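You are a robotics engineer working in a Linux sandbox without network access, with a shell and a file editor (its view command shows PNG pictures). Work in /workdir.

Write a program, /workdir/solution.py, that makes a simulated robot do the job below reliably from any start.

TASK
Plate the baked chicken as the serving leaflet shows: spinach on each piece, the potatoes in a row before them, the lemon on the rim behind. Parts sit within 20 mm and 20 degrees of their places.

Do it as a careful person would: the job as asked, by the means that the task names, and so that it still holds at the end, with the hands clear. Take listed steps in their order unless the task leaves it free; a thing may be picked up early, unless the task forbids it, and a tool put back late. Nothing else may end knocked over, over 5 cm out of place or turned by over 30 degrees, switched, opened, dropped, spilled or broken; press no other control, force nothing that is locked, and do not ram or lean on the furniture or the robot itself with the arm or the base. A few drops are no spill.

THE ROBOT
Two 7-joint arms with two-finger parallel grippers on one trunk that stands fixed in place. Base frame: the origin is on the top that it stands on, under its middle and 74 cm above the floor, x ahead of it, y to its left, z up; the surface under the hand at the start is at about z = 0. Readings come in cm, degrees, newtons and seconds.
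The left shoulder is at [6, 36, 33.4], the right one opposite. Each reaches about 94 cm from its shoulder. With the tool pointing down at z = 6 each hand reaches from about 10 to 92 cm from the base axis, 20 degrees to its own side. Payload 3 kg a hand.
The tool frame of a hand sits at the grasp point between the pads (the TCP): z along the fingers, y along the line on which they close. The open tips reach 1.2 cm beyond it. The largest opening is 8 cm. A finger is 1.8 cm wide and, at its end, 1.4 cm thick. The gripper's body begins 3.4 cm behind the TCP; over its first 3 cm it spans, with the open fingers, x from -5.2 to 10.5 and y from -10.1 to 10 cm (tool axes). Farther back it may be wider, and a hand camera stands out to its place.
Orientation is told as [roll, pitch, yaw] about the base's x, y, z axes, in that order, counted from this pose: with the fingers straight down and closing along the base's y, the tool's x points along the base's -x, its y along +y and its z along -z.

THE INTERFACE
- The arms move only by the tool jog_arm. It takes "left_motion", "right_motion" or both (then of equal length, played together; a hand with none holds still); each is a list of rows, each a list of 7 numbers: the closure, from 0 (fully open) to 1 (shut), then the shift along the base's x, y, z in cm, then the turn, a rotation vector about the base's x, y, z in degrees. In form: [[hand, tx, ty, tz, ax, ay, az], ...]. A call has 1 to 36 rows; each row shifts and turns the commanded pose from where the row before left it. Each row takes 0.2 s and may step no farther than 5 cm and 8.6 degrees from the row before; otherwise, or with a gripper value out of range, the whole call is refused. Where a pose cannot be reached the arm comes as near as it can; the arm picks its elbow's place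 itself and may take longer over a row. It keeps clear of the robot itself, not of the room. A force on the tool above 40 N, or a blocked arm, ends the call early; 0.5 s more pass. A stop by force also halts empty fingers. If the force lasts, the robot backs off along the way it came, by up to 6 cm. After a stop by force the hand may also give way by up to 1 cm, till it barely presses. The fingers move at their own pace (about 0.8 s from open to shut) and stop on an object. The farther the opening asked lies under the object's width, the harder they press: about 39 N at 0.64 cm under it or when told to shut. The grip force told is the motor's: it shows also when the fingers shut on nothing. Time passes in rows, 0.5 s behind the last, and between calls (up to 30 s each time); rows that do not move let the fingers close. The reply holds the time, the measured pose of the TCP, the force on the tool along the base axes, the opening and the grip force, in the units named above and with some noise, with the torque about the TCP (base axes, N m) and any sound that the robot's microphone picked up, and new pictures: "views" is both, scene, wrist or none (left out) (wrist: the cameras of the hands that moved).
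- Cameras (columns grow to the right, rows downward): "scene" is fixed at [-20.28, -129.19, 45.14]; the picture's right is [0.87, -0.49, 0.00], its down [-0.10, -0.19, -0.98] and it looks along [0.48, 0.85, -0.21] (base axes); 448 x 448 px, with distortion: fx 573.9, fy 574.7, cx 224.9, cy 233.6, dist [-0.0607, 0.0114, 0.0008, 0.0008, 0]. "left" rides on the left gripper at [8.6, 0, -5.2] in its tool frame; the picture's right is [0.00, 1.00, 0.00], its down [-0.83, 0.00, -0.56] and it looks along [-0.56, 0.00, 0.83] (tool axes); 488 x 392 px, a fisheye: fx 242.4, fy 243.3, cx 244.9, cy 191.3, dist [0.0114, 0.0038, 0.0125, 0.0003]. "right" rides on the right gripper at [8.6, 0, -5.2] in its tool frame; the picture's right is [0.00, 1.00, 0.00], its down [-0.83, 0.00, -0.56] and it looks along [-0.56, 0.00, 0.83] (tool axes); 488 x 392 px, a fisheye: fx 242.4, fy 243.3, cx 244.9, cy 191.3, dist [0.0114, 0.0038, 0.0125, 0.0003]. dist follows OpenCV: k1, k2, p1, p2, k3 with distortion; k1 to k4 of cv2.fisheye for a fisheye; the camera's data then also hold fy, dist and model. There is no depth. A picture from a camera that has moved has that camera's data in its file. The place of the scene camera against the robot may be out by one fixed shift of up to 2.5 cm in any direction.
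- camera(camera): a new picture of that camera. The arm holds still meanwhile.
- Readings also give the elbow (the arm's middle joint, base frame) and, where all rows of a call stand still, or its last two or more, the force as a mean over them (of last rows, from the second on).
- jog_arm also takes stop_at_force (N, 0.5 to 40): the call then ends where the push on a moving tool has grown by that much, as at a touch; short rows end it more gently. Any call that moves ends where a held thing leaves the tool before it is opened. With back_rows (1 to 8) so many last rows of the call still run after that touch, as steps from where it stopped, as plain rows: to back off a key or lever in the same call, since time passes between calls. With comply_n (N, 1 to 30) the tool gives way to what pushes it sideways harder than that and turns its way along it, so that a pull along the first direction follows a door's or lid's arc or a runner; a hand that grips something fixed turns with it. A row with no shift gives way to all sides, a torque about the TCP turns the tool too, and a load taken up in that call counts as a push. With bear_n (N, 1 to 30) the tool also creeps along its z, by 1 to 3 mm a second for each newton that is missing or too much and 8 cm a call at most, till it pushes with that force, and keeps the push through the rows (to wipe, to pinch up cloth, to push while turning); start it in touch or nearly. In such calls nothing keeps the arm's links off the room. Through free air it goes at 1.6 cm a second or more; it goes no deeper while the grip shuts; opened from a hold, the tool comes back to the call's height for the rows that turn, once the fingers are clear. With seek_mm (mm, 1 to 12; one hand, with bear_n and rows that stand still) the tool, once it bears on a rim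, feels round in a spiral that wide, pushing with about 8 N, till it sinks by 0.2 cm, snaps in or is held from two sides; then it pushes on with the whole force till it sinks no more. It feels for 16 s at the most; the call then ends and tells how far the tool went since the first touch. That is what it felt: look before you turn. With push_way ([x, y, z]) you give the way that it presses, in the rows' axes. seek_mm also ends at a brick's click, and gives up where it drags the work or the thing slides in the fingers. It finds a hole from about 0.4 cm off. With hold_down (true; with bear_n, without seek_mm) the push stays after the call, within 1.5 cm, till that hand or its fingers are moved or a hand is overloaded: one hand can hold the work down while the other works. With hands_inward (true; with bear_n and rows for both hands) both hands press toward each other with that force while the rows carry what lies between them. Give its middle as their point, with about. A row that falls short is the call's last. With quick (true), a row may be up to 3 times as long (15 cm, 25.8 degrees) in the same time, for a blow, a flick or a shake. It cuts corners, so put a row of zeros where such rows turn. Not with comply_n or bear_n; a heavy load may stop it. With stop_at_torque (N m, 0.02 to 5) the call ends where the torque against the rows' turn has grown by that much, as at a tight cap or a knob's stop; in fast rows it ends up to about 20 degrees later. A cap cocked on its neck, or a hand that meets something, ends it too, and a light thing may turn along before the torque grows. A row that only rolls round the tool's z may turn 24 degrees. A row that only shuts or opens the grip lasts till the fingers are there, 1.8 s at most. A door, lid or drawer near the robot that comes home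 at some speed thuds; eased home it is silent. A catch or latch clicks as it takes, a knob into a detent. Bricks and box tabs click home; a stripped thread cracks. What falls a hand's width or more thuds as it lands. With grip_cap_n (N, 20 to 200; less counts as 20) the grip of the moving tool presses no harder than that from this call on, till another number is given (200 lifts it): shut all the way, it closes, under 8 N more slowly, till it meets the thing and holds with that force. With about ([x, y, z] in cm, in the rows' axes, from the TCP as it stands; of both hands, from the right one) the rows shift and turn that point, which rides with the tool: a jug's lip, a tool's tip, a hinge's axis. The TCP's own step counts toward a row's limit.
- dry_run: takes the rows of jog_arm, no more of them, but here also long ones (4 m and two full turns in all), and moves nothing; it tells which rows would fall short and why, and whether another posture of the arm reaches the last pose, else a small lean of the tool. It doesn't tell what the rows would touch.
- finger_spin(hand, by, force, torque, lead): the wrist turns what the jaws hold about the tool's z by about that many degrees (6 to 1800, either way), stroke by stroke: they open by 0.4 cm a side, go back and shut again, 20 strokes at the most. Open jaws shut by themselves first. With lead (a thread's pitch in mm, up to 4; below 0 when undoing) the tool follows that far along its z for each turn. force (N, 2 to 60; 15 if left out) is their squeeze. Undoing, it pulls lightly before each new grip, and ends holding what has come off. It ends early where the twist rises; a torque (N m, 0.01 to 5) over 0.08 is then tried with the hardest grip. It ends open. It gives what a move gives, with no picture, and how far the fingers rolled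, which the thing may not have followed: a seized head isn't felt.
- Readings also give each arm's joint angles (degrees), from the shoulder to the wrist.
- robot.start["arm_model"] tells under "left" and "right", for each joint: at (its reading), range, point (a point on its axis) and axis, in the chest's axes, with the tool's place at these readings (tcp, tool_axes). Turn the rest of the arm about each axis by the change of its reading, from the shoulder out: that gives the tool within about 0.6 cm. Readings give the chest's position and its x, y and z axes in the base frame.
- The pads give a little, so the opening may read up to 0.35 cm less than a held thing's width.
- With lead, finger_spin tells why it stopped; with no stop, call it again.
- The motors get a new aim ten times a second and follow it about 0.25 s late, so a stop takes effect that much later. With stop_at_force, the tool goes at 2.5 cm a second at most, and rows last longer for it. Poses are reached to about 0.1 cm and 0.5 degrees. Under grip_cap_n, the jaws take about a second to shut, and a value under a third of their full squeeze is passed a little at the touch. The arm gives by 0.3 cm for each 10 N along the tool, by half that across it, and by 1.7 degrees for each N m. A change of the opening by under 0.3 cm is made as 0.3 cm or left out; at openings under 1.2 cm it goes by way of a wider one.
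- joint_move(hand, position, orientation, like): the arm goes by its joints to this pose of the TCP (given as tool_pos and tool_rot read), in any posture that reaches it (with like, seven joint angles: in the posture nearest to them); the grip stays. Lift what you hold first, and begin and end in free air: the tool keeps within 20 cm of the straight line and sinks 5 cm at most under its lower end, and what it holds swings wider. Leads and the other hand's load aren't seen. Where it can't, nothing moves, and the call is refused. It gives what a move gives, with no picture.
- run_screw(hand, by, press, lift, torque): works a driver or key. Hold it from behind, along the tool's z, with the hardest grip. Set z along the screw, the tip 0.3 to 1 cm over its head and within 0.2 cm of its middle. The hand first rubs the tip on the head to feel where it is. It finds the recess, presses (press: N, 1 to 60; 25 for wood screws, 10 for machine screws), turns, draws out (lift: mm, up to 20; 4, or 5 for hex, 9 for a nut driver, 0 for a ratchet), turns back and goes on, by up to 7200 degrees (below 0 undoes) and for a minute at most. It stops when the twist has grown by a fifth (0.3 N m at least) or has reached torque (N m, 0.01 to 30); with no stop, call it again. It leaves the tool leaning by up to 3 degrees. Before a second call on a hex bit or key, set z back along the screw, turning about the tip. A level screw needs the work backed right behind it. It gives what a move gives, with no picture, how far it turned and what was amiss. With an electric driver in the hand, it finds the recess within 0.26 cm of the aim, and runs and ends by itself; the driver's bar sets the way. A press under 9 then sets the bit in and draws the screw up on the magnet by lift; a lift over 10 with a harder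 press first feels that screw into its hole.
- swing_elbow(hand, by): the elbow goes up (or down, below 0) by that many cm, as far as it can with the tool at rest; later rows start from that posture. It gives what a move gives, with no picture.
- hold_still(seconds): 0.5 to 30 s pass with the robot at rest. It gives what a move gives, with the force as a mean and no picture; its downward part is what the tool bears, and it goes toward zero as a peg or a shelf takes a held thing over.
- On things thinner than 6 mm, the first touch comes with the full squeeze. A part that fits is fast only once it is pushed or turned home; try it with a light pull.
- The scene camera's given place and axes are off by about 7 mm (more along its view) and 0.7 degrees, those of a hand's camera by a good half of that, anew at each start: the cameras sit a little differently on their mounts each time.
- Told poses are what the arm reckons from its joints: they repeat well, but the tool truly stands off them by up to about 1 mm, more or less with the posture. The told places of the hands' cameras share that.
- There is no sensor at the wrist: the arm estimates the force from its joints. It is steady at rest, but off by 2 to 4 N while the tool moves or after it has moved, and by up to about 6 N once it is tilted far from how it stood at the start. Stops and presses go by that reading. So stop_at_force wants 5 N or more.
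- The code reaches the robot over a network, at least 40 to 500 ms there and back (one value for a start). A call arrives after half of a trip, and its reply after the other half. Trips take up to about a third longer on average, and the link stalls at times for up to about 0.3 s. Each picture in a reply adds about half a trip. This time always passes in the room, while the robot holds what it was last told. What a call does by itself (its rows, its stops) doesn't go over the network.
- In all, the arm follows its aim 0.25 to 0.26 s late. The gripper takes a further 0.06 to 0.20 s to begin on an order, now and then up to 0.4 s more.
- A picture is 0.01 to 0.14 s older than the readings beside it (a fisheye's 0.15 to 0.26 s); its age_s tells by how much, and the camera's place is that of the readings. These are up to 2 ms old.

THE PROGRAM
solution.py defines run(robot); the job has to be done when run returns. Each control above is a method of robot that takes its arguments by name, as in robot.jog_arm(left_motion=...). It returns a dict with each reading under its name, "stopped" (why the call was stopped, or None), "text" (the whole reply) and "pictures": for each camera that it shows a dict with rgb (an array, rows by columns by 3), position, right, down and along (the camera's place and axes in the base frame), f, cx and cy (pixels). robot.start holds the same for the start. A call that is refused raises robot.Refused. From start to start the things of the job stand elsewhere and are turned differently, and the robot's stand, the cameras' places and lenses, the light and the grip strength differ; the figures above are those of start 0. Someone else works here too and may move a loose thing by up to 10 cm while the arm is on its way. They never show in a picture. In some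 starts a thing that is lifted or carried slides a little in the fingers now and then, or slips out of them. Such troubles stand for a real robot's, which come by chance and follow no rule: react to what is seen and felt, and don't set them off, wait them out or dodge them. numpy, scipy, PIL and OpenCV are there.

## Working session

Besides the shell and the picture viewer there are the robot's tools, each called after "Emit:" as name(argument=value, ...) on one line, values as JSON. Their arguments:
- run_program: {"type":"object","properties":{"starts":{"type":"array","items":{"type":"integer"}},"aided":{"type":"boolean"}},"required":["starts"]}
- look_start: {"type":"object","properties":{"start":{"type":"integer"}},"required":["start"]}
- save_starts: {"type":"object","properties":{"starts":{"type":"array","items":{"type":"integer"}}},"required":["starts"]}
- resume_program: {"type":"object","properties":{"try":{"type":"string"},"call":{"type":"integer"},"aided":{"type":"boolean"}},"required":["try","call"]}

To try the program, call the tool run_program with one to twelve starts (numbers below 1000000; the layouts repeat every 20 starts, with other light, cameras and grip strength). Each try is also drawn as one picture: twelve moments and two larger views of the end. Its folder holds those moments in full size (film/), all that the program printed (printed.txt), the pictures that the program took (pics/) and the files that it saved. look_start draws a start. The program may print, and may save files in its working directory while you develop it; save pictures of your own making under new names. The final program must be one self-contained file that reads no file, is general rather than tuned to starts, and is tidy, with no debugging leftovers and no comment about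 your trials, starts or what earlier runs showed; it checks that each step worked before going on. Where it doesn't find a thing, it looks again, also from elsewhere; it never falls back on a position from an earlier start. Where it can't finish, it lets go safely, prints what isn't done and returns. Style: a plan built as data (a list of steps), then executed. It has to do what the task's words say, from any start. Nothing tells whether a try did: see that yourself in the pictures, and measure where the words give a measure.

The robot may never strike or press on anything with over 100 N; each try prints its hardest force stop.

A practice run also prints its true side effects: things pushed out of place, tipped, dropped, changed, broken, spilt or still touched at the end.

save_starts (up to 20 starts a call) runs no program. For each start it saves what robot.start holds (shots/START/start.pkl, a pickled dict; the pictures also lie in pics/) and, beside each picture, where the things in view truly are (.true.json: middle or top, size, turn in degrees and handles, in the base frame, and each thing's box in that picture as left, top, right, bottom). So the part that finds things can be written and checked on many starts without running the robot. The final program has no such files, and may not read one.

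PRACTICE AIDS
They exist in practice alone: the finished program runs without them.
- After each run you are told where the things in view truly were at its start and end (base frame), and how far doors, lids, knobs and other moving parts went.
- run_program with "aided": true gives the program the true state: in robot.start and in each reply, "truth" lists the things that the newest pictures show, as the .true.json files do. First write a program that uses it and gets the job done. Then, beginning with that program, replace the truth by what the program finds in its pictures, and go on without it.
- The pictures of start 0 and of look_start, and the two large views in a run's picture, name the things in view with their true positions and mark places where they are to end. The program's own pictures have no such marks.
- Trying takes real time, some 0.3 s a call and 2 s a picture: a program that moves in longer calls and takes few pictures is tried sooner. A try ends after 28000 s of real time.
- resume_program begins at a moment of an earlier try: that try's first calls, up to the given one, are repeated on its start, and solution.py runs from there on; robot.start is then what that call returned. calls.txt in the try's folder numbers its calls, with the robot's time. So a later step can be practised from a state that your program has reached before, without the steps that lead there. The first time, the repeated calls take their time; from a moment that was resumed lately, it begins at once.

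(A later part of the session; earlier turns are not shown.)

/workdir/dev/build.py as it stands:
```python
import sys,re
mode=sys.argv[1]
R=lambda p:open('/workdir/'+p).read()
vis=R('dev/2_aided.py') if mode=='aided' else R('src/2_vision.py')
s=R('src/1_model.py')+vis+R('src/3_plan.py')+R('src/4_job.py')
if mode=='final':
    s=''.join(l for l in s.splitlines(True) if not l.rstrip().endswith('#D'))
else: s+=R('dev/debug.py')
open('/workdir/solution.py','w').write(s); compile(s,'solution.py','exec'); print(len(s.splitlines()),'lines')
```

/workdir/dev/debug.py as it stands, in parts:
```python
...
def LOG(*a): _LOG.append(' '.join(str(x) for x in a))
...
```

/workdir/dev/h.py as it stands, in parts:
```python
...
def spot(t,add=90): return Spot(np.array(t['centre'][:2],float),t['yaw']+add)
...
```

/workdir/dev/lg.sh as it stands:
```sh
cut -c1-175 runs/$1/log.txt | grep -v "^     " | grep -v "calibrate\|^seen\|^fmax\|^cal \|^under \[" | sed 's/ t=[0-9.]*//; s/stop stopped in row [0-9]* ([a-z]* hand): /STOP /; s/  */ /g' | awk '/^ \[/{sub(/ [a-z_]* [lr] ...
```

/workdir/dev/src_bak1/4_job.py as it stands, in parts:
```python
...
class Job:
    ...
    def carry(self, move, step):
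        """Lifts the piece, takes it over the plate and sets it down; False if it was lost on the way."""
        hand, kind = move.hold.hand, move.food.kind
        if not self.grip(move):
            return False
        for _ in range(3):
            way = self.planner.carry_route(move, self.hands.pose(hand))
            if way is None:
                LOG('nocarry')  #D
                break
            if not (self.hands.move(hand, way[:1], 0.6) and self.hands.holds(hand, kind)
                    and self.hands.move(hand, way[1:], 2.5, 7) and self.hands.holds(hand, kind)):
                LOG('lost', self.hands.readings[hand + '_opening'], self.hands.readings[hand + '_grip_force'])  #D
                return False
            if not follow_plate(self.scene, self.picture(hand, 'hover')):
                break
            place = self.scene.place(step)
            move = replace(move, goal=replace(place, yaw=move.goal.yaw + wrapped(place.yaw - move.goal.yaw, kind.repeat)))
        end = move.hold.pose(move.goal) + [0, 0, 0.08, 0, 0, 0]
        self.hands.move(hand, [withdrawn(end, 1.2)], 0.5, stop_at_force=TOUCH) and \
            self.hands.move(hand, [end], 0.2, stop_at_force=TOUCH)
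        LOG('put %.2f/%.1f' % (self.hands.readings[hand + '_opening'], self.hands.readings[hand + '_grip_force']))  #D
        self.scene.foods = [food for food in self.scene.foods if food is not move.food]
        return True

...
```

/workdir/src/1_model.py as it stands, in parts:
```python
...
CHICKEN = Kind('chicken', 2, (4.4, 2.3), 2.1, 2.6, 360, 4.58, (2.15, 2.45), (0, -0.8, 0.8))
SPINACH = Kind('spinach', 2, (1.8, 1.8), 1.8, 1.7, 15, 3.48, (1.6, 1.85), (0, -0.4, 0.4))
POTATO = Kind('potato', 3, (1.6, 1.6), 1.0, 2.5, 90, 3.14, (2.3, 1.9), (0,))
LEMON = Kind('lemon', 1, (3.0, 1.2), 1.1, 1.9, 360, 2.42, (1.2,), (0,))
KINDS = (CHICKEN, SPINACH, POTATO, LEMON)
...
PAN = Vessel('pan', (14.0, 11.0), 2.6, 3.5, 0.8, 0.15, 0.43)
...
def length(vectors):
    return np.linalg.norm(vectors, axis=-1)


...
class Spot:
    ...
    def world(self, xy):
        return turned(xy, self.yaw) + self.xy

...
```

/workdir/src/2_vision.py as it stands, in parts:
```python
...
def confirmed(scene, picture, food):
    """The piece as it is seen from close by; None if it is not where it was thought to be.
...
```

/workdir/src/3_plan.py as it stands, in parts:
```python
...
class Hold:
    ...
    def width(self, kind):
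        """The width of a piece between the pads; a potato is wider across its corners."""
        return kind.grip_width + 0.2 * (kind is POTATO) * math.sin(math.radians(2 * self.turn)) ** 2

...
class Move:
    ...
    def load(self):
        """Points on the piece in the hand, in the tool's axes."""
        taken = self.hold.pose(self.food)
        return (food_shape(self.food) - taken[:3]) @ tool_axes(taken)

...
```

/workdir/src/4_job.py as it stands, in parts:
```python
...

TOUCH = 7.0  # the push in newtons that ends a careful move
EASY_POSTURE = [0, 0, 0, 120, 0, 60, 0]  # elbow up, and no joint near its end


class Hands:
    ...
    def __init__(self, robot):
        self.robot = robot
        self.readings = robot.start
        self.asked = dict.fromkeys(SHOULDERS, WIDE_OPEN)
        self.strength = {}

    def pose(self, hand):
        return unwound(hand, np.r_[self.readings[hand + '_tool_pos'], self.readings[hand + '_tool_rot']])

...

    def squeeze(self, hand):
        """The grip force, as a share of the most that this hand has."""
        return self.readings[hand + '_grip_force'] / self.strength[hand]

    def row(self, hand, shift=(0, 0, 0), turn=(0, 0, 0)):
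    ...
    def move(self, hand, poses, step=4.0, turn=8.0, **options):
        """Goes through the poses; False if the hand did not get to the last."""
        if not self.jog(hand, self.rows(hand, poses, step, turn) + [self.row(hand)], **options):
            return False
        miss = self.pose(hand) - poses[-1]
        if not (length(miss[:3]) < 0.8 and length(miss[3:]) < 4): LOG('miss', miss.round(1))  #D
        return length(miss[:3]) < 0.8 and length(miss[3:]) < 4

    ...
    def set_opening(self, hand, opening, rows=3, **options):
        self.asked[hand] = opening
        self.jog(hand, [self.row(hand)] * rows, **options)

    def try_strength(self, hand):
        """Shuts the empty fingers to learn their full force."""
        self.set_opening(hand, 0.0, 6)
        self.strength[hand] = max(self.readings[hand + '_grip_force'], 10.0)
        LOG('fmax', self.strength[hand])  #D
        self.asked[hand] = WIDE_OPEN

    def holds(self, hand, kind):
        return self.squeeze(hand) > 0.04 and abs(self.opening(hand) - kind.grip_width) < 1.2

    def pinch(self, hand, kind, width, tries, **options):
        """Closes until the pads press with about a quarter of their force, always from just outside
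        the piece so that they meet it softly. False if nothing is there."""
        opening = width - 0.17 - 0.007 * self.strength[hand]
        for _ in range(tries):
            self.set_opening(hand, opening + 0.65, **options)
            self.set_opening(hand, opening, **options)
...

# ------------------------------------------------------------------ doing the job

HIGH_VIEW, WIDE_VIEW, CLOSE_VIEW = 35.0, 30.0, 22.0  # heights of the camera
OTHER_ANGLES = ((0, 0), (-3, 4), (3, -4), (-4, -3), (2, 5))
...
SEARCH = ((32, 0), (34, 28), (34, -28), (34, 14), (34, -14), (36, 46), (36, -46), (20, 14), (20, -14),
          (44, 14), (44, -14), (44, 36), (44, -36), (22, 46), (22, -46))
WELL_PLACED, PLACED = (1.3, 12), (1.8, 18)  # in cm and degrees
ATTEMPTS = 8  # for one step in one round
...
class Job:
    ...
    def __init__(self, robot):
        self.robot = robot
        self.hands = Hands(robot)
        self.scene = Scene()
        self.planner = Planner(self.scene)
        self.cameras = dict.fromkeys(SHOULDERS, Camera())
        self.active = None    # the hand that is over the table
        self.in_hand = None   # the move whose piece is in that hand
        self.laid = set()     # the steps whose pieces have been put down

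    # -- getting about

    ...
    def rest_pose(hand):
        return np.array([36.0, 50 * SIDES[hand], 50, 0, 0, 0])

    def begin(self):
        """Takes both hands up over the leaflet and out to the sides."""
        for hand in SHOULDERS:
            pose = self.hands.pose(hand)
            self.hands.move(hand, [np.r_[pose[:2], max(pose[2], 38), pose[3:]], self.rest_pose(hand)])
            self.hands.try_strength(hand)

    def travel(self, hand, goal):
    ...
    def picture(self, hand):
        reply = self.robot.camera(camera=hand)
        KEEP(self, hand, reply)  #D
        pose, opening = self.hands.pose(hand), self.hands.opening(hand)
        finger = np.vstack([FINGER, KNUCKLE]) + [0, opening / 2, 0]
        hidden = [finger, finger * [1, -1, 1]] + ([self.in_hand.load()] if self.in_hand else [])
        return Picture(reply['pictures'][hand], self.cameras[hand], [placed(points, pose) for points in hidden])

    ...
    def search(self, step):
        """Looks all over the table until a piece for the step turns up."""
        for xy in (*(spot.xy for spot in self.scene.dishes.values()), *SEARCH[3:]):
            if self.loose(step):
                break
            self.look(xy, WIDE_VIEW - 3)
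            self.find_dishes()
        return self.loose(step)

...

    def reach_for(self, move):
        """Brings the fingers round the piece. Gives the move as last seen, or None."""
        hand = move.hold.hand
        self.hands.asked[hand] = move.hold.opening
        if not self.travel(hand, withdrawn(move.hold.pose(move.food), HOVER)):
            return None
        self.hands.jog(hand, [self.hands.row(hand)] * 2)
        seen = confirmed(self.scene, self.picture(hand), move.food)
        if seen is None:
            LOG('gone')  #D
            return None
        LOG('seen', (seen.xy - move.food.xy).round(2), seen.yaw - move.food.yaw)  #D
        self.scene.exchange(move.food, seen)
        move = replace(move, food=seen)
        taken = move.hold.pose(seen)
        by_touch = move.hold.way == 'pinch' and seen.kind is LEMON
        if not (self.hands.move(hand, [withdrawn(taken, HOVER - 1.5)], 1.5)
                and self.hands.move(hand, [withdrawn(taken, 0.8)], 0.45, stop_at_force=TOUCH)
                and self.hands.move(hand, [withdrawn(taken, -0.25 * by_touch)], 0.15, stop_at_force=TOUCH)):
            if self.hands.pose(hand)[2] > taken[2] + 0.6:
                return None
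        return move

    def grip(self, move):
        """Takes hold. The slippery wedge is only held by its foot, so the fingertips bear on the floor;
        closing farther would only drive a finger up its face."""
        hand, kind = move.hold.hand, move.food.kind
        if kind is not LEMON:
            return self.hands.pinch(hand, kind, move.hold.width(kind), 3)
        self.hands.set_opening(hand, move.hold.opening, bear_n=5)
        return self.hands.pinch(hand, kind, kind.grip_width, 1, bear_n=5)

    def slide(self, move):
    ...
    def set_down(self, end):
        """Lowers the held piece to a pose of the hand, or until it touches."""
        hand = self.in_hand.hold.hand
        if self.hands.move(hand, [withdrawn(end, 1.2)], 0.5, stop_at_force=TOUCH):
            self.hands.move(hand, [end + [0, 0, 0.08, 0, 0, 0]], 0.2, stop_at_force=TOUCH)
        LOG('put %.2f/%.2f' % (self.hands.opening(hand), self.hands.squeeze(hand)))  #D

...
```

```bash
cd /workdir && cp -r src dev/src_before_cap && python3 - <<'E'
import re
p='src/4_job.py'; s=open(p).read()
def rep(a,b):
    global s
    assert s.count(a)==1,(s.count(a),a); s=s.replace(a,b)
rep("""TOUCH = 7.0  # the push in newtons that ends a careful move
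""","""TOUCH = 7.0        # the push in newtons that ends a careful move
GRIP_CAP = 20.0    # the lowest there is; under it the fingers also close more slowly
PINCH_DEPTH = 0.4  # how far under a piece's width the fingers are sent
""")
rep("        self.strength = {}\n","")
rep('''    def squeeze(self, hand):
        """The grip force, as a share of the most that this hand has."""
        return self.readings[hand + '_grip_force'] / self.strength[hand]
''','''    def squeeze(self, hand):
        return self.readings[hand + '_grip_force']
''')
a=s.index("    def try_strength"); b=s.index("\n\n# ------------------------------------------------------------------ doing the job")
s=s[:a]+'''    def holds(self, hand, kind):
        return self.squeeze(hand) > 1.0 and abs(self.opening(hand) - kind.grip_width) < 1.2

    def pinch(self, hand, width, **options):
        """Closes lightly on a piece, from just outside it so that the pads meet it softly."""
        for opening in (width + 0.25, width - PINCH_DEPTH):
            self.set_opening(hand, opening, **options)
        LOG('pinch %.2f %.2f/%.1f' % (self.asked[hand], self.opening(hand), self.squeeze(hand)))  #D
'''+s[b:]
rep('''            self.hands.move(hand, [np.r_[pose[:2], max(pose[2], 38), pose[3:]], self.rest_pose(hand)])
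            self.hands.try_strength(hand)
''','''            way = [np.r_[pose[:2], max(pose[2], 38), pose[3:]], self.rest_pose(hand)]
            self.hands.move(hand, way, grip_cap_n=GRIP_CAP)
''')
rep('''        if kind is not LEMON:
            return self.hands.pinch(hand, kind, move.hold.width(kind), 3)
        self.hands.set_opening(hand, move.hold.opening, bear_n=5)
        return self.hands.pinch(hand, kind, kind.grip_width, 1, bear_n=5)
''','''        if kind is LEMON:
            self.hands.set_opening(hand, move.hold.opening, bear_n=5)
            self.hands.pinch(hand, kind.grip_width, bear_n=5)
        else:
            self.hands.pinch(hand, move.hold.width(kind))
            if self.hands.squeeze(hand) < 3.0:
                self.hands.set_opening(hand, 0.0, 6)
                LOG('pinch shut %.2f/%.1f' % (self.hands.opening(hand), self.hands.squeeze(hand)))  #D
        return self.hands.holds(hand, kind)
''')
rep("LOG('put %.2f/%.2f'","LOG('put %.2f/%.1f'")
rep("""        self.laid = set()     # the steps whose pieces have been put down
""","""        self.laid = set()     # the steps whose pieces have been put down
        self.hidden = None    # the last piece that did not show from close by
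""")
rep('''        seen = confirmed(self.scene, self.picture(hand), move.food)
        if seen is None:
            LOG('gone')  #D
            return None
''','''        seen = self.close_look(hand, move.food)
        if seen is None:
            LOG('gone')  #D
            return None
''')
rep('''    def reach_for(self, move):
''','''    def close_look(self, hand, food):
        """A piece as it shows from the hand that is about to take it, or None. One that did not show
        from there, but has since been found in the same place, is only hidden behind a wall."""
        seen = confirmed(self.scene, self.picture(hand), food)
        if seen is None and self.hidden is not None and length(self.hidden.xy - food.xy) < 0.6:
            seen = food
        self.hidden = None if seen else food
        return seen

    def reach_for(self, move):
''')
rep('''        for xy in (*(spot.xy for spot in self.scene.dishes.values()), *SEARCH[3:]):
''','''        dishes = self.scene.dishes
        for xy in (*(spot.xy for spot in dishes.values()), *dishes[PAN].world(BESIDE_PAN), *SEARCH[3:]):
''')
rep("WELL_PLACED, PLACED =","BESIDE_PAN = ((-8, 15), (8, 15), (18, 0), (8, -15), (-8, -15), (-18, 0))\nWELL_PLACED, PLACED =")
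open(p,'w').write(s)
p='src/1_model.py'; s=open(p).read()
rep("15, 3.48,","15, 3.52,"); rep("90, 3.14,","90, 3.13,"); rep("360, 2.42,","360, 2.46,")
open(p,'w').write(s)
E
python3 dev/build.py dev
```

```text
1497 lines
```

Emit:
run_program(starts=[72,76,51,58])

```text
start 72: the program ran to its end; ended at 598 s after 317 calls; force stops 0; side effects: none; picture: runs/050_start72/film.png
truly, at the start (base frame, cm): flowered serving plate middle [34.4, 6.3, 1.1], turned -90.0 degrees; baked chicken piece middle [32.3, 40.7, 1.7], turned -7.0 degrees; creamed spinach clump middle [43.7, 29.2, 1.3], turned 27.0 degrees; baked chicken piece middle [32.3, 32.3, 1.7], turned 7.0 degrees; creamed spinach clump middle [45.9, 48.6, 0.9], turned 69.0 degrees; roast potato middle [30.7, -14.1, 1.7], turned -95.0 degrees; roast potato middle [32.7, -21.2, 1.7], turned -55.0 degrees; roast potato middle [39.0, -13.4, 1.7], turned 167.0 degrees; lemon wedge middle [44.7, -24.0, 1.3], turned 127.0 degrees; serving leaflet middle [63.2, 5.6, 13.3], turned -90.0 degrees; small foil-lined pan middle [37.3, 36.5, 1.8], turned -90.0 degrees; steel tray middle [37.4, -18.1, 0.6], turned -95.0 degrees
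truly, at the end (base frame, cm): flowered serving plate middle [34.4, 6.3, 1.1], turned -90.0 degrees; baked chicken piece middle [37.1, 9.8, 2.0], turned -1.0 degrees; creamed spinach clump middle [37.0, 3.5, 4.2], turned 28.0 degrees; baked chicken piece middle [37.0, 2.9, 2.0], turned 0.0 degrees; creamed spinach clump middle [37.0, 9.9, 4.2], turned 70.0 degrees; roast potato middle [30.4, 2.4, 1.9], turned -89.0 degrees; roast potato middle [30.6, 10.1, 1.9], turned -91.0 degrees; roast potato middle [29.2, 6.3, 1.9], turned 177.0 degrees; lemon wedge middle [44.7, 6.1, 2.9], turned -91.0 degrees
The dish is plated.
c0.5/0 c0.6/0 s0.2/0 s0.7/0 p0.2/-5 p0.1/0 p0.2/5 l0.4/0 | pics 64 cpu 34 {'stop': 1, 'gone': 2, 'cal': 2}

start 76: the program ran to its end; ended at 393 s after 256 calls; force stops 0; side effects: none; picture: runs/050_start76/film.png
truly, at the start (base frame, cm): flowered serving plate middle [35.1, -8.4, 1.1], turned -89.0 degrees; baked chicken piece middle [32.3, 25.7, 1.7], turned -7.0 degrees; creamed spinach clump middle [40.4, 27.3, 1.3], turned 87.0 degrees; baked chicken piece middle [32.3, 17.3, 1.7], turned 7.0 degrees; creamed spinach clump middle [44.9, 18.1, 1.3], turned -87.0 degrees; roast potato middle [30.0, -31.8, 1.7], turned -87.0 degrees; roast potato middle [32.8, -38.7, 1.7], turned -47.0 degrees; roast potato middle [37.0, -32.0, 1.7], turned -7.0 degrees; lemon wedge middle [46.3, -35.7, 1.3], turned -57.0 degrees; serving leaflet middle [62.3, -7.0, 13.3], turned -90.0 degrees; small foil-lined pan middle [37.3, 21.5, 1.8], turned -90.0 degrees; steel tray middle [37.1, -35.0, 0.6], turned -87.0 degrees
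truly, at the end (base frame, cm): flowered serving plate middle [35.1, -8.4, 1.1], turned -89.0 degrees; baked chicken piece middle [37.8, -11.8, 2.0], turned 4.0 degrees; creamed spinach clump middle [37.4, -11.7, 4.1], turned 87.0 degrees; baked chicken piece middle [37.9, -4.9, 2.0], turned 1.0 degrees; creamed spinach clump middle [37.6, -5.2, 4.2], turned -86.0 degrees; roast potato middle [31.1, -4.8, 1.9], turned 93.0 degrees; roast potato middle [31.4, -12.3, 1.9], turned -82.0 degrees; roast potato middle [30.2, -8.5, 1.9], turned -1.0 degrees; lemon wedge middle [45.6, -8.2, 2.9], turned -89.0 degrees
The dish is plated.
c0.5/3 c0.6/0 s0.5/0 s0.3/0 p0.1/0 p0.1/10 p0.3/-1 l0.3/0 | pics 50 cpu 23 {'cal': 2}

start 51: the program ran to its end; ended at 369 s after 238 calls; force stops 0; side effects: none; picture: runs/050_start51/film.png
truly, at the start (base frame, cm): flowered serving plate middle [35.7, -8.6, 1.1], turned -90.0 degrees; baked chicken piece middle [32.3, 25.7, 1.7], turned -7.0 degrees; creamed spinach clump middle [43.0, 27.4, 1.3], turned 38.0 degrees; baked chicken piece middle [32.3, 17.3, 1.7], turned 7.0 degrees; creamed spinach clump middle [41.0, 13.7, 1.3], turned -110.0 degrees; roast potato middle [28.0, -29.0, 1.7], turned 103.0 degrees; roast potato middle [31.9, -36.5, 1.7], turned -50.0 degrees; roast potato middle [36.3, -28.5, 1.7], turned -104.0 degrees; lemon wedge middle [43.2, -31.3, 1.3], turned 164.0 degrees; serving leaflet middle [63.1, -8.3, 13.3], turned -91.0 degrees; steel tray middle [36.4, -33.0, 0.6], turned -90.0 degrees; small foil-lined pan middle [37.3, 21.5, 1.8], turned -90.0 degrees
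truly, at the end (base frame, cm): flowered serving plate middle [35.7, -8.6, 1.1], turned -90.0 degrees; baked chicken piece middle [38.4, -12.1, 2.0], turned 0.0 degrees; creamed spinach clump middle [37.9, -11.7, 4.2], turned 39.0 degrees; baked chicken piece middle [38.5, -5.1, 2.0], turned 0.0 degrees; creamed spinach clump middle [38.4, -5.0, 4.2], turned -109.0 degrees; roast potato middle [32.0, -5.0, 1.9], turned -82.0 degrees; roast potato middle [32.0, -12.1, 1.9], turned -90.0 degrees; roast potato middle [30.6, -8.6, 1.9], turned -98.0 degrees; lemon wedge middle [46.1, -8.7, 2.9], turned -90.0 degrees
The dish is plated.
c0.6/0 c0.5/0 s0.4/0 s0.7/0 p0.4/5 p0.4/0 p0.1/-10 l0.4/0 | pics 47 cpu 22 {'stop': 1, 'cal': 2}

start 58: the program ran to its end; ended at 417 s after 238 calls; force stops 0; side effects: none; picture: runs/050_start58/film.png
truly, at the start (base frame, cm): flowered serving plate middle [36.5, 2.6, 1.1], turned -86.0 degrees; baked chicken piece middle [32.3, 35.7, 1.7], turned -7.0 degrees; creamed spinach clump middle [41.2, 32.9, 1.3], turned 1.0 degrees; baked chicken piece middle [32.3, 27.3, 1.7], turned 7.0 degrees; creamed spinach clump middle [42.0, 24.0, 1.3], turned 113.0 degrees; roast potato middle [28.9, -22.8, 1.7], turned -86.0 degrees; roast potato middle [31.9, -29.7, 1.7], turned -46.0 degrees; roast potato middle [35.9, -22.9, 1.7], turned -6.0 degrees; lemon wedge middle [43.6, -23.3, 1.3], turned -138.0 degrees; serving leaflet middle [63.4, 3.2, 13.3], turned -90.0 degrees; small foil-lined pan middle [37.3, 31.5, 1.8], turned -90.0 degrees; steel tray middle [36.1, -25.8, 0.6], turned -86.0 degrees
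truly, at the end (base frame, cm): flowered serving plate middle [36.5, 2.6, 1.1], turned -86.0 degrees; baked chicken piece middle [39.3, -0.7, 2.0], turned 5.0 degrees; creamed spinach clump middle [38.8, -1.1, 4.1], turned 3.0 degrees; baked chicken piece middle [39.0, 6.0, 2.0], turned 2.0 degrees; creamed spinach clump middle [38.9, 6.3, 4.2], turned 114.0 degrees; roast potato middle [32.3, 6.0, 1.9], turned -87.0 degrees; roast potato middle [32.9, -1.4, 1.9], turned -82.0 degrees; roast potato middle [31.5, 2.3, 1.9], turned -2.0 degrees; lemon wedge middle [46.7, 3.2, 2.9], turned -86.0 degrees
The dish is plated.
c0.6/0 c0.3/-3 s1.0/0 s0.6/0 p0.2/-5 p0.2/5 p0.2/0 l0.5/0 | pics 47 cpu 21 {'untwist': 1, 'cal': 2}
```

```bash
cd /workdir && for s in 72 76 51 58; do echo "== $s"; grep -h "^pinch\|^stop\|^gone\|slide\|^lost" runs/050_start$s/log.txt | cut -c1-110 | tr '\n' ';' | sed 's/pinch //g; s/  */ /g'; echo; done
```

```text
== 72
4.18 4.35/8.7;4.18 4.35/9.8;gone;3.12 3.28/9.2;left spinach left slide [45.9 49. 1.6 0. 0. 90. ] [45.9 51. 1.6 0. 0. 90. ] 5.0;gone;left spinach left slide [45.9 49.1 1.6 0. 0. 90. ] [45.9 51.1 1.6 0. 0. 90. ] 5.0;3.12 3.30/10.2;3.12 3.35/9.6;2.73 2.95/8.0;2.73 2.93/9.0;2.73 2.94/8.9;lemon right cage slide [ 44.6 -24.2 2.8 -0. 0. -51. ] [ 44.4 -22.4 2.8 -0. 0. -11. ] 3.8;stop stopped in row 8 (right hand): the force on the tool changed by as muc [ 44.6 -22.3 1.6 0.1 0. -23;2.06 2.25/8.4;
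== 76
4.18 4.36/11.8;4.18 4.34/12.3;3.12 3.31/12.9;3.12 3.31/13.5;2.73 2.86/12.6;2.73 2.90/9.1;2.73 2.86/11.2;lemon right cage slide [ 46.6 -35.5 2.8 0. 0. -57. ] [ 44.7 -36. 2.8 0. 0. -57. ] 3.8;2.06 2.18/8.1;
== 51
4.18 4.33/13.5;4.18 4.37/11.9;3.12 3.27/14.0;3.12 3.29/12.0;2.73 2.88/10.9;2.73 2.88/12.6;2.73 2.86/11.6;stop stopped in row 9 (right hand): the force on the tool changed by as muc [ 43.2 -31.3 1.6 0. 0. -14;2.06 2.21/10.9;
== 58
4.18 4.38/11.0;4.18 4.36/13.6;3.12 3.30/14.0;3.12 3.30/11.5;2.73 2.88/10.7;2.73 2.88/9.9;2.73 2.90/9.6;2.06 2.20/10.3;
```

Emit:
run_program(starts=[80,81,82,83,84,85,86,87,88,89])

```text
start 80: the program ran to its end; ended at 405 s after 272 calls; force stops 0; side effects: none; picture: runs/051_start80/film.png
truly, at the start (base frame, cm): flowered serving plate middle [36.0, 2.1, 1.1], turned -96.0 degrees; baked chicken piece middle [32.3, 35.7, 1.7], turned -7.0 degrees; creamed spinach clump middle [44.6, 33.6, 1.3], turned 95.0 degrees; baked chicken piece middle [32.3, 27.3, 1.7], turned 7.0 degrees; creamed spinach clump middle [47.8, 24.5, 1.3], turned -159.0 degrees; roast potato middle [29.3, -20.7, 1.7], turned -87.0 degrees; roast potato middle [32.2, -27.5, 1.7], turned -47.0 degrees; roast potato middle [35.4, -19.9, 1.7], turned -41.0 degrees; lemon wedge middle [40.2, -30.4, 1.3], turned -169.0 degrees; small foil-lined pan middle [37.3, 31.5, 1.8], turned -90.0 degrees; serving leaflet middle [62.9, 3.4, 13.3], turned -91.0 degrees; steel tray middle [36.4, -23.8, 0.6], turned -87.0 degrees
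truly, at the end (base frame, cm): flowered serving plate middle [36.0, 2.1, 1.1], turned -96.0 degrees; baked chicken piece middle [38.3, -1.6, 2.0], turned -4.0 degrees; creamed spinach clump middle [38.3, -1.6, 4.2], turned 89.0 degrees; baked chicken piece middle [39.2, 5.2, 2.0], turned -6.0 degrees; creamed spinach clump middle [39.0, 5.3, 4.2], turned -165.0 degrees; roast potato middle [31.9, -1.4, 1.9], turned -98.0 degrees; roast potato middle [32.8, 6.3, 1.9], turned -87.0 degrees; roast potato middle [30.9, 2.7, 1.9], turned -7.0 degrees; lemon wedge middle [46.2, 1.2, 2.9], turned -96.0 degrees
The dish is plated.
c0.5/3 c0.5/0 s0.4/6 s0.5/0 p0.2/5 p0.2/5 p0.0/5 l0.7/0 | pics 53 cpu 30 {'stop': 1, 'cal': 2}

start 81: the program ran to its end; ended at 553 s after 309 calls; force stops 2, the hardest at 40 N; side effects: none; picture: runs/051_start81/film.png
truly, at the start (base frame, cm): flowered serving plate middle [36.2, -7.7, 1.1], turned -83.0 degrees; baked chicken piece middle [32.3, 25.7, 1.7], turned -7.0 degrees; creamed spinach clump middle [47.3, 29.4, 1.3], turned -31.0 degrees; baked chicken piece middle [32.9, 15.0, 1.7], turned 178.0 degrees; creamed spinach clump middle [46.0, 19.9, 1.3], turned -62.0 degrees; roast potato middle [30.3, -29.5, 1.7], turned -90.0 degrees; roast potato middle [32.8, -36.5, 1.7], turned -50.0 degrees; roast potato middle [37.3, -30.0, 1.7], turned -10.0 degrees; lemon wedge middle [44.9, -27.8, 1.3], turned -49.0 degrees; steel tray middle [37.3, -33.0, 0.6], turned -90.0 degrees; serving leaflet middle [62.3, -7.0, 13.3], turned -90.0 degrees; small foil-lined pan middle [37.3, 21.5, 1.8], turned -90.0 degrees
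truly, at the end (base frame, cm): flowered serving plate middle [36.2, -7.7, 1.1], turned -83.0 degrees; baked chicken piece middle [39.3, -10.7, 2.0], turned 6.0 degrees; creamed spinach clump middle [38.5, -3.9, 4.2], turned -24.0 degrees; baked chicken piece middle [38.6, -4.0, 2.0], turned 4.0 degrees; creamed spinach clump middle [39.0, -11.0, 4.2], turned -53.0 degrees; roast potato middle [32.1, -4.6, 1.9], turned -83.0 degrees; roast potato middle [32.7, -12.0, 1.9], turned -83.0 degrees; roast potato middle [31.1, -8.1, 1.9], turned 1.0 degrees; lemon wedge middle [46.5, -6.5, 2.9], turned -83.0 degrees
The dish is plated.
c0.6/0 c0.4/0 s0.6/0 s0.6/0 p0.6/-5 p0.2/0 p0.2/5 l0.3/0 | pics 59 cpu 41 {'stop': 3, 'untwist': 2, 'cal': 2}

start 82: the program ran to its end; ended at 462 s after 257 calls; force stops 0; side effects: none; picture: runs/051_start82/film.png
truly, at the start (base frame, cm): flowered serving plate middle [30.5, 1.8, 1.1], turned -89.0 degrees; baked chicken piece middle [27.3, 35.7, 1.7], turned -7.0 degrees; creamed spinach clump middle [36.6, 39.3, 1.3], turned -50.0 degrees; baked chicken piece middle [27.3, 27.3, 1.7], turned 7.0 degrees; creamed spinach clump middle [40.0, 24.3, 1.3], turned 106.0 degrees; roast potato middle [24.4, -21.7, 1.7], turned -84.0 degrees; roast potato middle [26.3, -30.1, 1.7], turned -144.0 degrees; roast potato middle [31.0, -20.6, 1.7], turned 169.0 degrees; lemon wedge middle [40.7, -20.1, 1.3], turned 112.0 degrees; serving leaflet middle [57.3, 3.0, 13.3], turned -90.0 degrees; steel tray middle [31.7, -24.4, 0.6], turned -84.0 degrees; small foil-lined pan middle [32.3, 31.5, 1.8], turned -90.0 degrees
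truly, at the end (base frame, cm): flowered serving plate middle [30.5, 1.8, 1.1], turned -89.0 degrees; baked chicken piece middle [33.3, -1.6, 2.0], turned 4.0 degrees; creamed spinach clump middle [33.3, -1.7, 4.2], turned -46.0 degrees; baked chicken piece middle [33.1, 5.3, 2.0], turned 0.0 degrees; creamed spinach clump middle [32.9, 5.3, 4.2], turned 112.0 degrees; roast potato middle [26.6, -1.8, 1.9], turned 91.0 degrees; roast potato middle [26.4, 5.4, 1.9], turned 92.0 degrees; roast potato middle [25.5, 1.8, 1.9], turned 175.0 degrees; lemon wedge middle [40.7, 2.1, 2.9], turned -89.0 degrees
The dish is plated.
c0.6/3 c0.4/0 s0.7/0 s0.5/0 p0.3/0 p0.3/-1 p0.2/0 l0.6/0 | pics 50 cpu 25 {'stop': 1, 'untwist': 1, 'cal': 2}

start 83: the program ran to its end; ended at 433 s after 276 calls; force stops 0; side effects: none; picture: runs/051_start83/film.png
truly, at the start (base frame, cm): flowered serving plate middle [28.0, -6.6, 1.1], turned -85.0 degrees; baked chicken piece middle [25.6, 26.6, 1.7], turned 24.0 degrees; creamed spinach clump middle [36.8, 25.3, 1.3], turned -113.0 degrees; baked chicken piece middle [27.3, 17.3, 1.7], turned 7.0 degrees; creamed spinach clump middle [41.3, 15.1, 1.3], turned -102.0 degrees; roast potato middle [23.5, -34.6, 1.7], turned -72.0 degrees; roast potato middle [28.1, -40.5, 1.7], turned -32.0 degrees; roast potato middle [28.6, -33.4, 1.7], turned 99.0 degrees; lemon wedge middle [38.2, -29.5, 1.3], turned -54.0 degrees; serving leaflet middle [57.9, -7.6, 13.3], turned -91.0 degrees; steel tray middle [31.3, -35.7, 0.6], turned -72.0 degrees; small foil-lined pan middle [32.3, 21.5, 1.8], turned -90.0 degrees
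truly, at the end (base frame, cm): flowered serving plate middle [28.0, -6.6, 1.1], turned -85.0 degrees; baked chicken piece middle [30.9, -9.7, 2.0], turned 3.0 degrees; creamed spinach clump middle [30.9, -9.9, 4.2], turned -107.0 degrees; baked chicken piece middle [30.4, -2.9, 2.0], turned 3.0 degrees; creamed spinach clump middle [30.3, -2.8, 4.2], turned -97.0 degrees; roast potato middle [23.1, -6.9, 1.9], turned 3.0 degrees; roast potato middle [23.9, -3.2, 1.9], turned 179.0 degrees; roast potato middle [24.7, -10.4, 1.9], turned 98.0 degrees; lemon wedge middle [38.3, -5.5, 2.9], turned -84.0 degrees
The dish is plated.
c0.5/-3 c0.6/-3 s0.4/0 s0.7/0 p0.2/-5 p0.6/-5 p0.4/0 l0.4/0 | pics 53 cpu 26 {'stop': 1, 'untwist': 1, 'cal': 2}

start 84: the program ran to its end; ended at 533 s after 295 calls; force stops 0; side effects: none; picture: runs/051_start84/film.png
truly, at the start (base frame, cm): flowered serving plate middle [31.5, -2.3, 1.1], turned -91.0 degrees; baked chicken piece middle [27.0, 30.5, 1.7], turned -7.0 degrees; creamed spinach clump middle [42.1, 30.8, 1.3], turned -41.0 degrees; baked chicken piece middle [27.0, 22.1, 1.7], turned 7.0 degrees; creamed spinach clump middle [42.1, 19.8, 1.3], turned 7.0 degrees; roast potato middle [22.7, -28.6, 1.7], turned -79.0 degrees; roast potato middle [28.3, -34.9, 1.7], turned -28.0 degrees; roast potato middle [30.1, -27.2, 1.7], turned 12.0 degrees; lemon wedge middle [37.3, -23.1, 1.3], turned 9.0 degrees; serving leaflet middle [57.8, -3.0, 13.3], turned -90.0 degrees; small foil-lined pan middle [32.0, 26.3, 1.8], turned -90.0 degrees; steel tray middle [31.2, -30.0, 0.6], turned -68.0 degrees
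truly, at the end (base frame, cm): flowered serving plate middle [31.5, -2.3, 1.1], turned -91.0 degrees; baked chicken piece middle [34.0, -5.8, 2.0], turned 4.0 degrees; creamed spinach clump middle [33.9, -5.9, 4.1], turned -46.0 degrees; baked chicken piece middle [34.3, 1.0, 2.0], turned -3.0 degrees; creamed spinach clump middle [34.2, 0.9, 4.2], turned 5.0 degrees; roast potato middle [27.7, -5.8, 1.9], turned 85.0 degrees; roast potato middle [27.8, 1.4, 1.9], turned 172.0 degrees; roast potato middle [26.5, -2.2, 1.9], turned 90.0 degrees; lemon wedge middle [41.8, -2.3, 2.9], turned -91.0 degrees
The dish is plated.
c0.5/6 c0.4/-3 s0.6/0 s0.3/0 p0.3/-10 p0.4/0 p0.3/0 l0.5/0 | pics 57 cpu 32 {'stop': 4, 'lost': 1, 'gone': 1, 'cal': 2}

start 85: the program ran to its end; ended at 439 s after 270 calls; force stops 0; side effects: none; picture: runs/051_start85/film.png
truly, at the start (base frame, cm): flowered serving plate middle [28.2, -2.4, 1.1], turned -92.0 degrees; baked chicken piece middle [27.3, 30.7, 1.7], turned -7.0 degrees; creamed spinach clump middle [35.4, 33.9, 1.3], turned 0.0 degrees; baked chicken piece middle [29.1, 22.1, 1.7], turned -143.0 degrees; creamed spinach clump middle [40.8, 22.8, 1.3], turned -106.0 degrees; roast potato middle [24.7, -26.4, 1.7], turned -86.0 degrees; roast potato middle [27.7, -33.2, 1.7], turned -46.0 degrees; roast potato middle [31.8, -26.4, 1.7], turned -6.0 degrees; lemon wedge middle [41.0, -33.7, 1.3], turned 94.0 degrees; serving leaflet middle [58.2, -2.2, 13.3], turned -90.0 degrees; small foil-lined pan middle [32.3, 26.5, 1.8], turned -90.0 degrees
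truly, at the end (base frame, cm): flowered serving plate middle [28.2, -2.4, 1.1], turned -92.0 degrees; baked chicken piece middle [30.7, -5.9, 2.0], turned 2.0 degrees; creamed spinach clump middle [30.5, -5.6, 4.1], turned -2.0 degrees; baked chicken piece middle [31.1, 0.9, 2.0], turned -5.0 degrees; creamed spinach clump middle [30.9, 0.7, 4.2], turned -108.0 degrees; roast potato middle [24.6, 1.3, 1.9], turned 89.0 degrees; roast potato middle [24.3, -5.8, 1.9], turned 92.0 degrees; roast potato middle [23.2, -2.2, 1.9], turned 81.0 degrees; lemon wedge middle [38.4, -2.9, 2.9], turned -92.0 degrees
The dish is plated.
c0.5/6 c0.5/-3 s0.3/0 s0.2/0 p0.5/0 p0.4/5 p0.3/-5 l0.6/0 | pics 53 cpu 26 {'stop': 1, 'gone': 1, 'cal': 2}

start 86: the program ran to its end; ended at 434 s after 257 calls; force stops 1, the hardest at 40 N; side effects: none; picture: runs/051_start86/film.png
truly, at the start (base frame, cm): flowered serving plate middle [30.4, -1.9, 1.1], turned -94.0 degrees; baked chicken piece middle [27.3, 30.7, 1.7], turned -7.0 degrees; creamed spinach clump middle [38.4, 27.7, 1.3], turned -139.0 degrees; baked chicken piece middle [27.3, 22.3, 1.7], turned 7.0 degrees; creamed spinach clump middle [38.3, 19.7, 1.3], turned -41.0 degrees; roast potato middle [26.5, -23.1, 1.7], turned -177.0 degrees; roast potato middle [28.1, -31.3, 1.7], turned -48.0 degrees; roast potato middle [33.3, -22.8, 1.7], turned 118.0 degrees; lemon wedge middle [40.9, -31.5, 1.3], turned 39.0 degrees; serving leaflet middle [58.3, -3.4, 13.3], turned -90.0 degrees; small foil-lined pan middle [32.3, 26.5, 1.8], turned -90.0 degrees; steel tray middle [32.5, -27.7, 0.6], turned -88.0 degrees
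truly, at the end (base frame, cm): flowered serving plate middle [30.4, -1.9, 1.1], turned -94.0 degrees; baked chicken piece middle [32.9, -5.5, 2.0], turned -2.0 degrees; creamed spinach clump middle [32.4, -5.9, 4.2], turned -142.0 degrees; baked chicken piece middle [33.5, 1.3, 2.0], turned -4.0 degrees; creamed spinach clump middle [33.4, 1.3, 4.2], turned -45.0 degrees; roast potato middle [26.5, -5.3, 1.9], turned -96.0 degrees; roast potato middle [26.6, 2.0, 1.9], turned 88.0 degrees; roast potato middle [25.2, -1.5, 1.9], turned 84.0 degrees; lemon wedge middle [40.6, -2.6, 2.9], turned -94.0 degrees
The dish is plated.
c0.6/3 c0.5/1 s0.9/0 s0.5/0 p0.3/0 p0.4/5 p0.0/-5 l0.6/0 | pics 50 cpu 25 {'stop': 3, 'untwist': 1, 'cal': 2}

start 87: the program ran to its end; ended at 419 s after 257 calls; force stops 0; side effects: none; picture: runs/051_start87/film.png
truly, at the start (base frame, cm): flowered serving plate middle [32.8, -7.3, 1.1], turned -81.0 degrees; baked chicken piece middle [32.4, 24.8, 1.7], turned -7.0 degrees; creamed spinach clump middle [47.3, 26.9, 1.3], turned 30.0 degrees; baked chicken piece middle [32.3, 17.3, 1.7], turned 7.0 degrees; creamed spinach clump middle [44.8, 14.5, 1.3], turned 145.0 degrees; roast potato middle [29.3, -31.6, 1.7], turned -90.0 degrees; roast potato middle [31.9, -38.6, 1.7], turned -50.0 degrees; roast potato middle [36.3, -32.0, 1.7], turned -10.0 degrees; lemon wedge middle [45.0, -36.2, 1.3], turned -54.0 degrees; serving leaflet middle [63.3, -5.4, 13.3], turned -89.0 degrees; steel tray middle [36.4, -35.0, 0.6], turned -90.0 degrees; small foil-lined pan middle [37.3, 21.5, 1.8], turned -90.0 degrees
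truly, at the end (base frame, cm): flowered serving plate middle [32.8, -7.3, 1.1], turned -81.0 degrees; baked chicken piece middle [36.1, -10.4, 2.0], turned 11.0 degrees; creamed spinach clump middle [36.3, -10.7, 4.2], turned 39.0 degrees; baked chicken piece middle [35.2, -3.5, 2.0], turned 9.0 degrees; creamed spinach clump middle [35.0, -3.4, 4.2], turned 151.0 degrees; roast potato middle [28.6, -4.3, 1.9], turned 99.0 degrees; roast potato middle [29.5, -11.6, 1.9], turned -80.0 degrees; roast potato middle [27.6, -8.1, 1.9], turned 9.0 degrees; lemon wedge middle [42.9, -5.7, 2.9], turned -82.0 degrees
The dish is plated.
c0.6/3 c0.7/0 s1.1/0 s0.7/0 p0.5/-5 p0.3/-5 p0.1/5 l0.4/0 | pics 50 cpu 24 {'stop': 1, 'untwist': 1, 'cal': 2}

start 88: the program ran to its end; ended at 874 s after 635 calls; force stops 0; side effects: none; picture: runs/051_start88/film.png
truly, at the start (base frame, cm): flowered serving plate middle [34.2, -0.6, 1.1], turned -91.0 degrees; baked chicken piece middle [32.3, 30.7, 1.7], turned -7.0 degrees; creamed spinach clump middle [43.5, 30.5, 1.3], turned -90.0 degrees; baked chicken piece middle [32.3, 22.3, 1.7], turned 7.0 degrees; creamed spinach clump middle [47.9, 19.6, 1.3], turned 112.0 degrees; roast potato middle [30.5, -24.2, 1.7], turned -90.0 degrees; roast potato middle [31.2, -31.4, 1.7], turned 133.0 degrees; roast potato middle [36.3, -26.0, 1.7], turned 12.0 degrees; lemon wedge middle [41.3, -30.2, 1.3], turned 98.0 degrees; serving leaflet middle [63.1, -0.3, 13.3], turned -89.0 degrees; steel tray middle [37.5, -27.7, 0.6], turned -90.0 degrees; small foil-lined pan middle [37.3, 26.5, 1.8], turned -90.0 degrees
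truly, at the end (base frame, cm): flowered serving plate middle [34.2, -0.6, 1.1], turned -91.0 degrees; baked chicken piece middle [36.8, 2.9, 2.0], turned -1.0 degrees; creamed spinach clump middle [36.6, -4.2, 4.2], turned -92.0 degrees; baked chicken piece middle [36.9, -4.1, 2.0], turned 1.0 degrees; creamed spinach clump middle [36.8, 2.7, 4.2], turned 113.0 degrees; roast potato middle [30.3, -4.4, 1.9], turned -95.0 degrees; roast potato middle [30.9, 3.0, 1.9], turned -97.0 degrees; roast potato middle [31.8, -17.5, 1.6], turned -42.0 degrees; lemon wedge middle [44.6, -0.8, 2.9], turned -91.0 degrees
Not done: middle potato
c0.5/3 c0.6/0 s0.6/0 s0.5/0 p0.5/-5 p0.2/0 l0.4/-3 | pics 127 cpu 91 {'stop': 25, 'lost': 1, 'gone': 1, 'cal': 2}

start 89: the program ran to its end; ended at 394 s after 257 calls; force stops 0; side effects: none; picture: runs/051_start89/film.png
truly, at the start (base frame, cm): flowered serving plate middle [30.8, -8.5, 1.1], turned -88.0 degrees; baked chicken piece middle [27.3, 25.7, 1.7], turned -7.0 degrees; creamed spinach clump middle [35.8, 28.2, 1.3], turned 146.0 degrees; baked chicken piece middle [27.3, 17.3, 1.7], turned 7.0 degrees; creamed spinach clump middle [37.9, 16.2, 1.3], turned 97.0 degrees; roast potato middle [24.7, -29.2, 1.7], turned -91.0 degrees; roast potato middle [27.1, -36.2, 1.7], turned -51.0 degrees; roast potato middle [30.4, -27.9, 1.7], turned -31.0 degrees; lemon wedge middle [40.3, -27.8, 1.3], turned -80.0 degrees; serving leaflet middle [57.8, -6.9, 13.3], turned -90.0 degrees; steel tray middle [31.6, -32.8, 0.6], turned -91.0 degrees; small foil-lined pan middle [32.3, 21.5, 1.8], turned -90.0 degrees
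truly, at the end (base frame, cm): flowered serving plate middle [30.8, -8.5, 1.1], turned -88.0 degrees; baked chicken piece middle [33.5, -12.0, 2.0], turned 4.0 degrees; creamed spinach clump middle [33.4, -11.8, 4.2], turned 147.0 degrees; baked chicken piece middle [33.5, -5.0, 2.0], turned 1.0 degrees; creamed spinach clump middle [33.5, -5.2, 4.2], turned 99.0 degrees; roast potato middle [27.2, -5.1, 1.9], turned 89.0 degrees; roast potato middle [25.8, -8.7, 1.9], turned 2.0 degrees; roast potato middle [27.4, -12.0, 1.9], turned -89.0 degrees; lemon wedge middle [41.0, -8.3, 2.9], turned -89.0 degrees
The dish is plated.
c0.7/3 c0.5/0 s0.3/0 s0.2/0 p0.7/0 p0.7/0 p0.3/0 l0.5/-1 | pics 50 cpu 25 {'stop': 1, 'untwist': 1, 'cal': 2}
```

```bash
cd /workdir && bash dev/lg.sh 051_start88 | sed -n '8,22p' | cut -c1-230; echo; for s in 81 86 84; do echo == $s; bash dev/lg.sh 051_start$s | grep -A2 "^lemon\|lost" | cut -c1-220 | grep -v "^--\|untwist"; done
```

```text
left spinach left pinch [46.4 20.6 2. 0. 0. 45. ] [36.9 2.8 5.2 0. 0. 44. ] 4.5 [36] | pinch 3.12 3.31/10.5 [37] | put 3.31/10.1 [38] [39]
left potato right pinch [ 31.3 -31.4 2.7 0. 20. 45. ] [ 30.2 3.3 3.2 0. 20. 179. ] 4.6 [40] | pinch 2.73 2.93/9.6 [41] | put 2.93/9.3 [42] [43]
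right potato right pinch [ 30.4 -24.1 2.7 0. 10. 0. ] [30.1 -4.5 2.9 0. 10. -1. ] 4.6 [44] | pinch 2.73 2.93/9.6 [45] | put 2.93/9.2 [46] [47]
middle potato right pinch [ 36.3 -26. 2.7 0. 0. 95. ] [28.9 -0.5 2.9 0. 0. 89. ] 4.6 [48] | pinch 2.73 2.93/9.6
STOP the held thing left the tool; the comma [ 32.6 -14.4 7.2 -0.1 0.5 95.1] | lost 2.7 0.0 [49] [50] [51]
middle potato right press slide [ 31.9 -17.5 3.7 0. 10. 55. ] [ 25.5 -16.9 3.7 0. 10. 55. ] 0.0 [52]
STOP the force on the tool changed by as muc [ 32.1 -17.1 4.3 -0.1 10.4 54.9] [53] [54]
middle potato right press slide [ 31.8 -17.5 3.7 0. 10. 55. ] [ 25.4 -16.9 3.7 0. 10. 55. ] 0.0 [55]
STOP the force on the tool changed by as muc [ 32.2 -17.3 4.4 0.1 10. 54.9] [56] [57]
middle potato right press slide [ 31.9 -17.5 3.7 0. 10. 55. ] [ 25.5 -16.9 3.7 0. 10. 55. ] 0.0 [58]
STOP the force on the tool changed by as muc [ 32.1 -17.2 4.4 -0.1 9.9 60. ] [59] [60]
middle potato right press slide [ 31.8 -17.5 3.7 0. 10. 55. ] [ 25.4 -16.9 3.7 0. 10. 55. ] 0.0 [61]
STOP the force on the tool changed by as muc [ 32.2 -17.2 4.4 -0.1 9.9 45.2] [62] [63]
middle potato right press slide [ 31.8 -17.5 3.7 0. 10. 55. ] [ 25.4 -16.9 3.7 0. 10. 55. ] 0.0 [64]
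STOP the force on the tool changed by as muc [ 32. -17.2 4.4 0. 9.9 60. ] [65] [66]

== 81
lemon right cage slide [ 45.3 -27.6 2.8 0. 0. -48. ] [ 44.3 -29.4 2.8 0. 0. -48. ] 3.8 [52] [53] [54]
lemon right pinch [ 44. -29.1 1.6 -0. 0. 129. ] [46.5 -6.6 3.5 -6.4 0. 96. ] 3.8 [55]
STOP the force on the tool changed by as muc [ 4.410e+01 -2.920e+01 1.700e+00 0.000e+00 -1.000e-01 1.257e+02]
STOP the force on the tool passed its limit [ 44. -29.2 1.6 0. 0. 126.1] | pinch 2.06 2.20/8.5 [56] | put 2.20/8.6 [57] [58]
== 86
lemon right cage slide [ 40.7 -31.4 2.5 0. 0. 39. ] [ 39.1 -30.3 2.5 0. 0. -1. ] 3.8 [43] [44] [45]
lemon right pinch [ 39.6 -30.6 1.6 -0. 0. 185. ] [40.5 -2.7 3.2 -6.4 0. 86. ] 3.8 [46]
STOP the force on the tool changed by as muc [ 39.7 -30.5 1.6 0. 0. 185.4]
STOP the force on the tool passed its limit [ 39.8 -30.5 1.6 0. 0. 185.4] | pinch 2.06 2.25/6.6 [47] | put 2.25/7.1 [48] [49]
== 84
lemon right pinch [ 37.2 -23. 1.6 -0. 0. 189. ] [41.7 -2.5 3.5 -6.4 0. 89. ] 3.3 [49]
STOP the force on the tool changed by as muc [ 37.4 -23. 1.6 0.3 0. 189. ] | pinch 2.06 2.23/5.6
STOP the held thing left the tool; the comma [ 37.4 -23. 3.1 0.6 0. 189.2] | lost 1.99 1.4
STOP the force on the tool changed by as muc [ 37.4 -23. 1.9 0.5 0. 189.1] | put 2.06/1.3 [50] [51] [52]
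lemon right pinch [ 37.1 -23.1 1.6 -0. 0. 189. ] [41.7 -2.5 3.5 -6.4 0. 89. ] 3.3 [53]
STOP the force on the tool changed by as muc [ 3.730e+01 -2.300e+01 1.600e+00 1.000e-01 -2.000e-01 1.891e+02] | pinch 2.06 2.23/8.7 [54] | put 2.23/8.7 [55] [56]
```

```bash
cd /workdir && python3 - <<'E'
import pickle,cv2,numpy as np
S=pickle.load(open('runs/051_start88/shots.pkl','rb'))
L=open('runs/051_start88/log.txt').read().splitlines()
k=[i for i,l in enumerate(L) if l.startswith('lost')][0]
i0=[i for i,s in enumerate(S) if s['log']>k][0]
print(i0,[(i,S[i]['tag']) for i in range(i0-1,i0+8)])
ims=[S[i]['pic']['rgb'][:335] for i in range(i0,i0+6)]
cv2.imwrite('dev/v.png',np.vstack([np.hstack(ims[:3]),np.hstack(ims[3:])])[...,::-1])
E
```

```text
49 [(48, 'close_look'), (49, 'perform'), (50, 'inspect_plate'), (51, 'serve'), (52, 'close_look'), (53, 'perform'), (54, 'serve'), (55, 'close_look'), (56, 'perform')]
```

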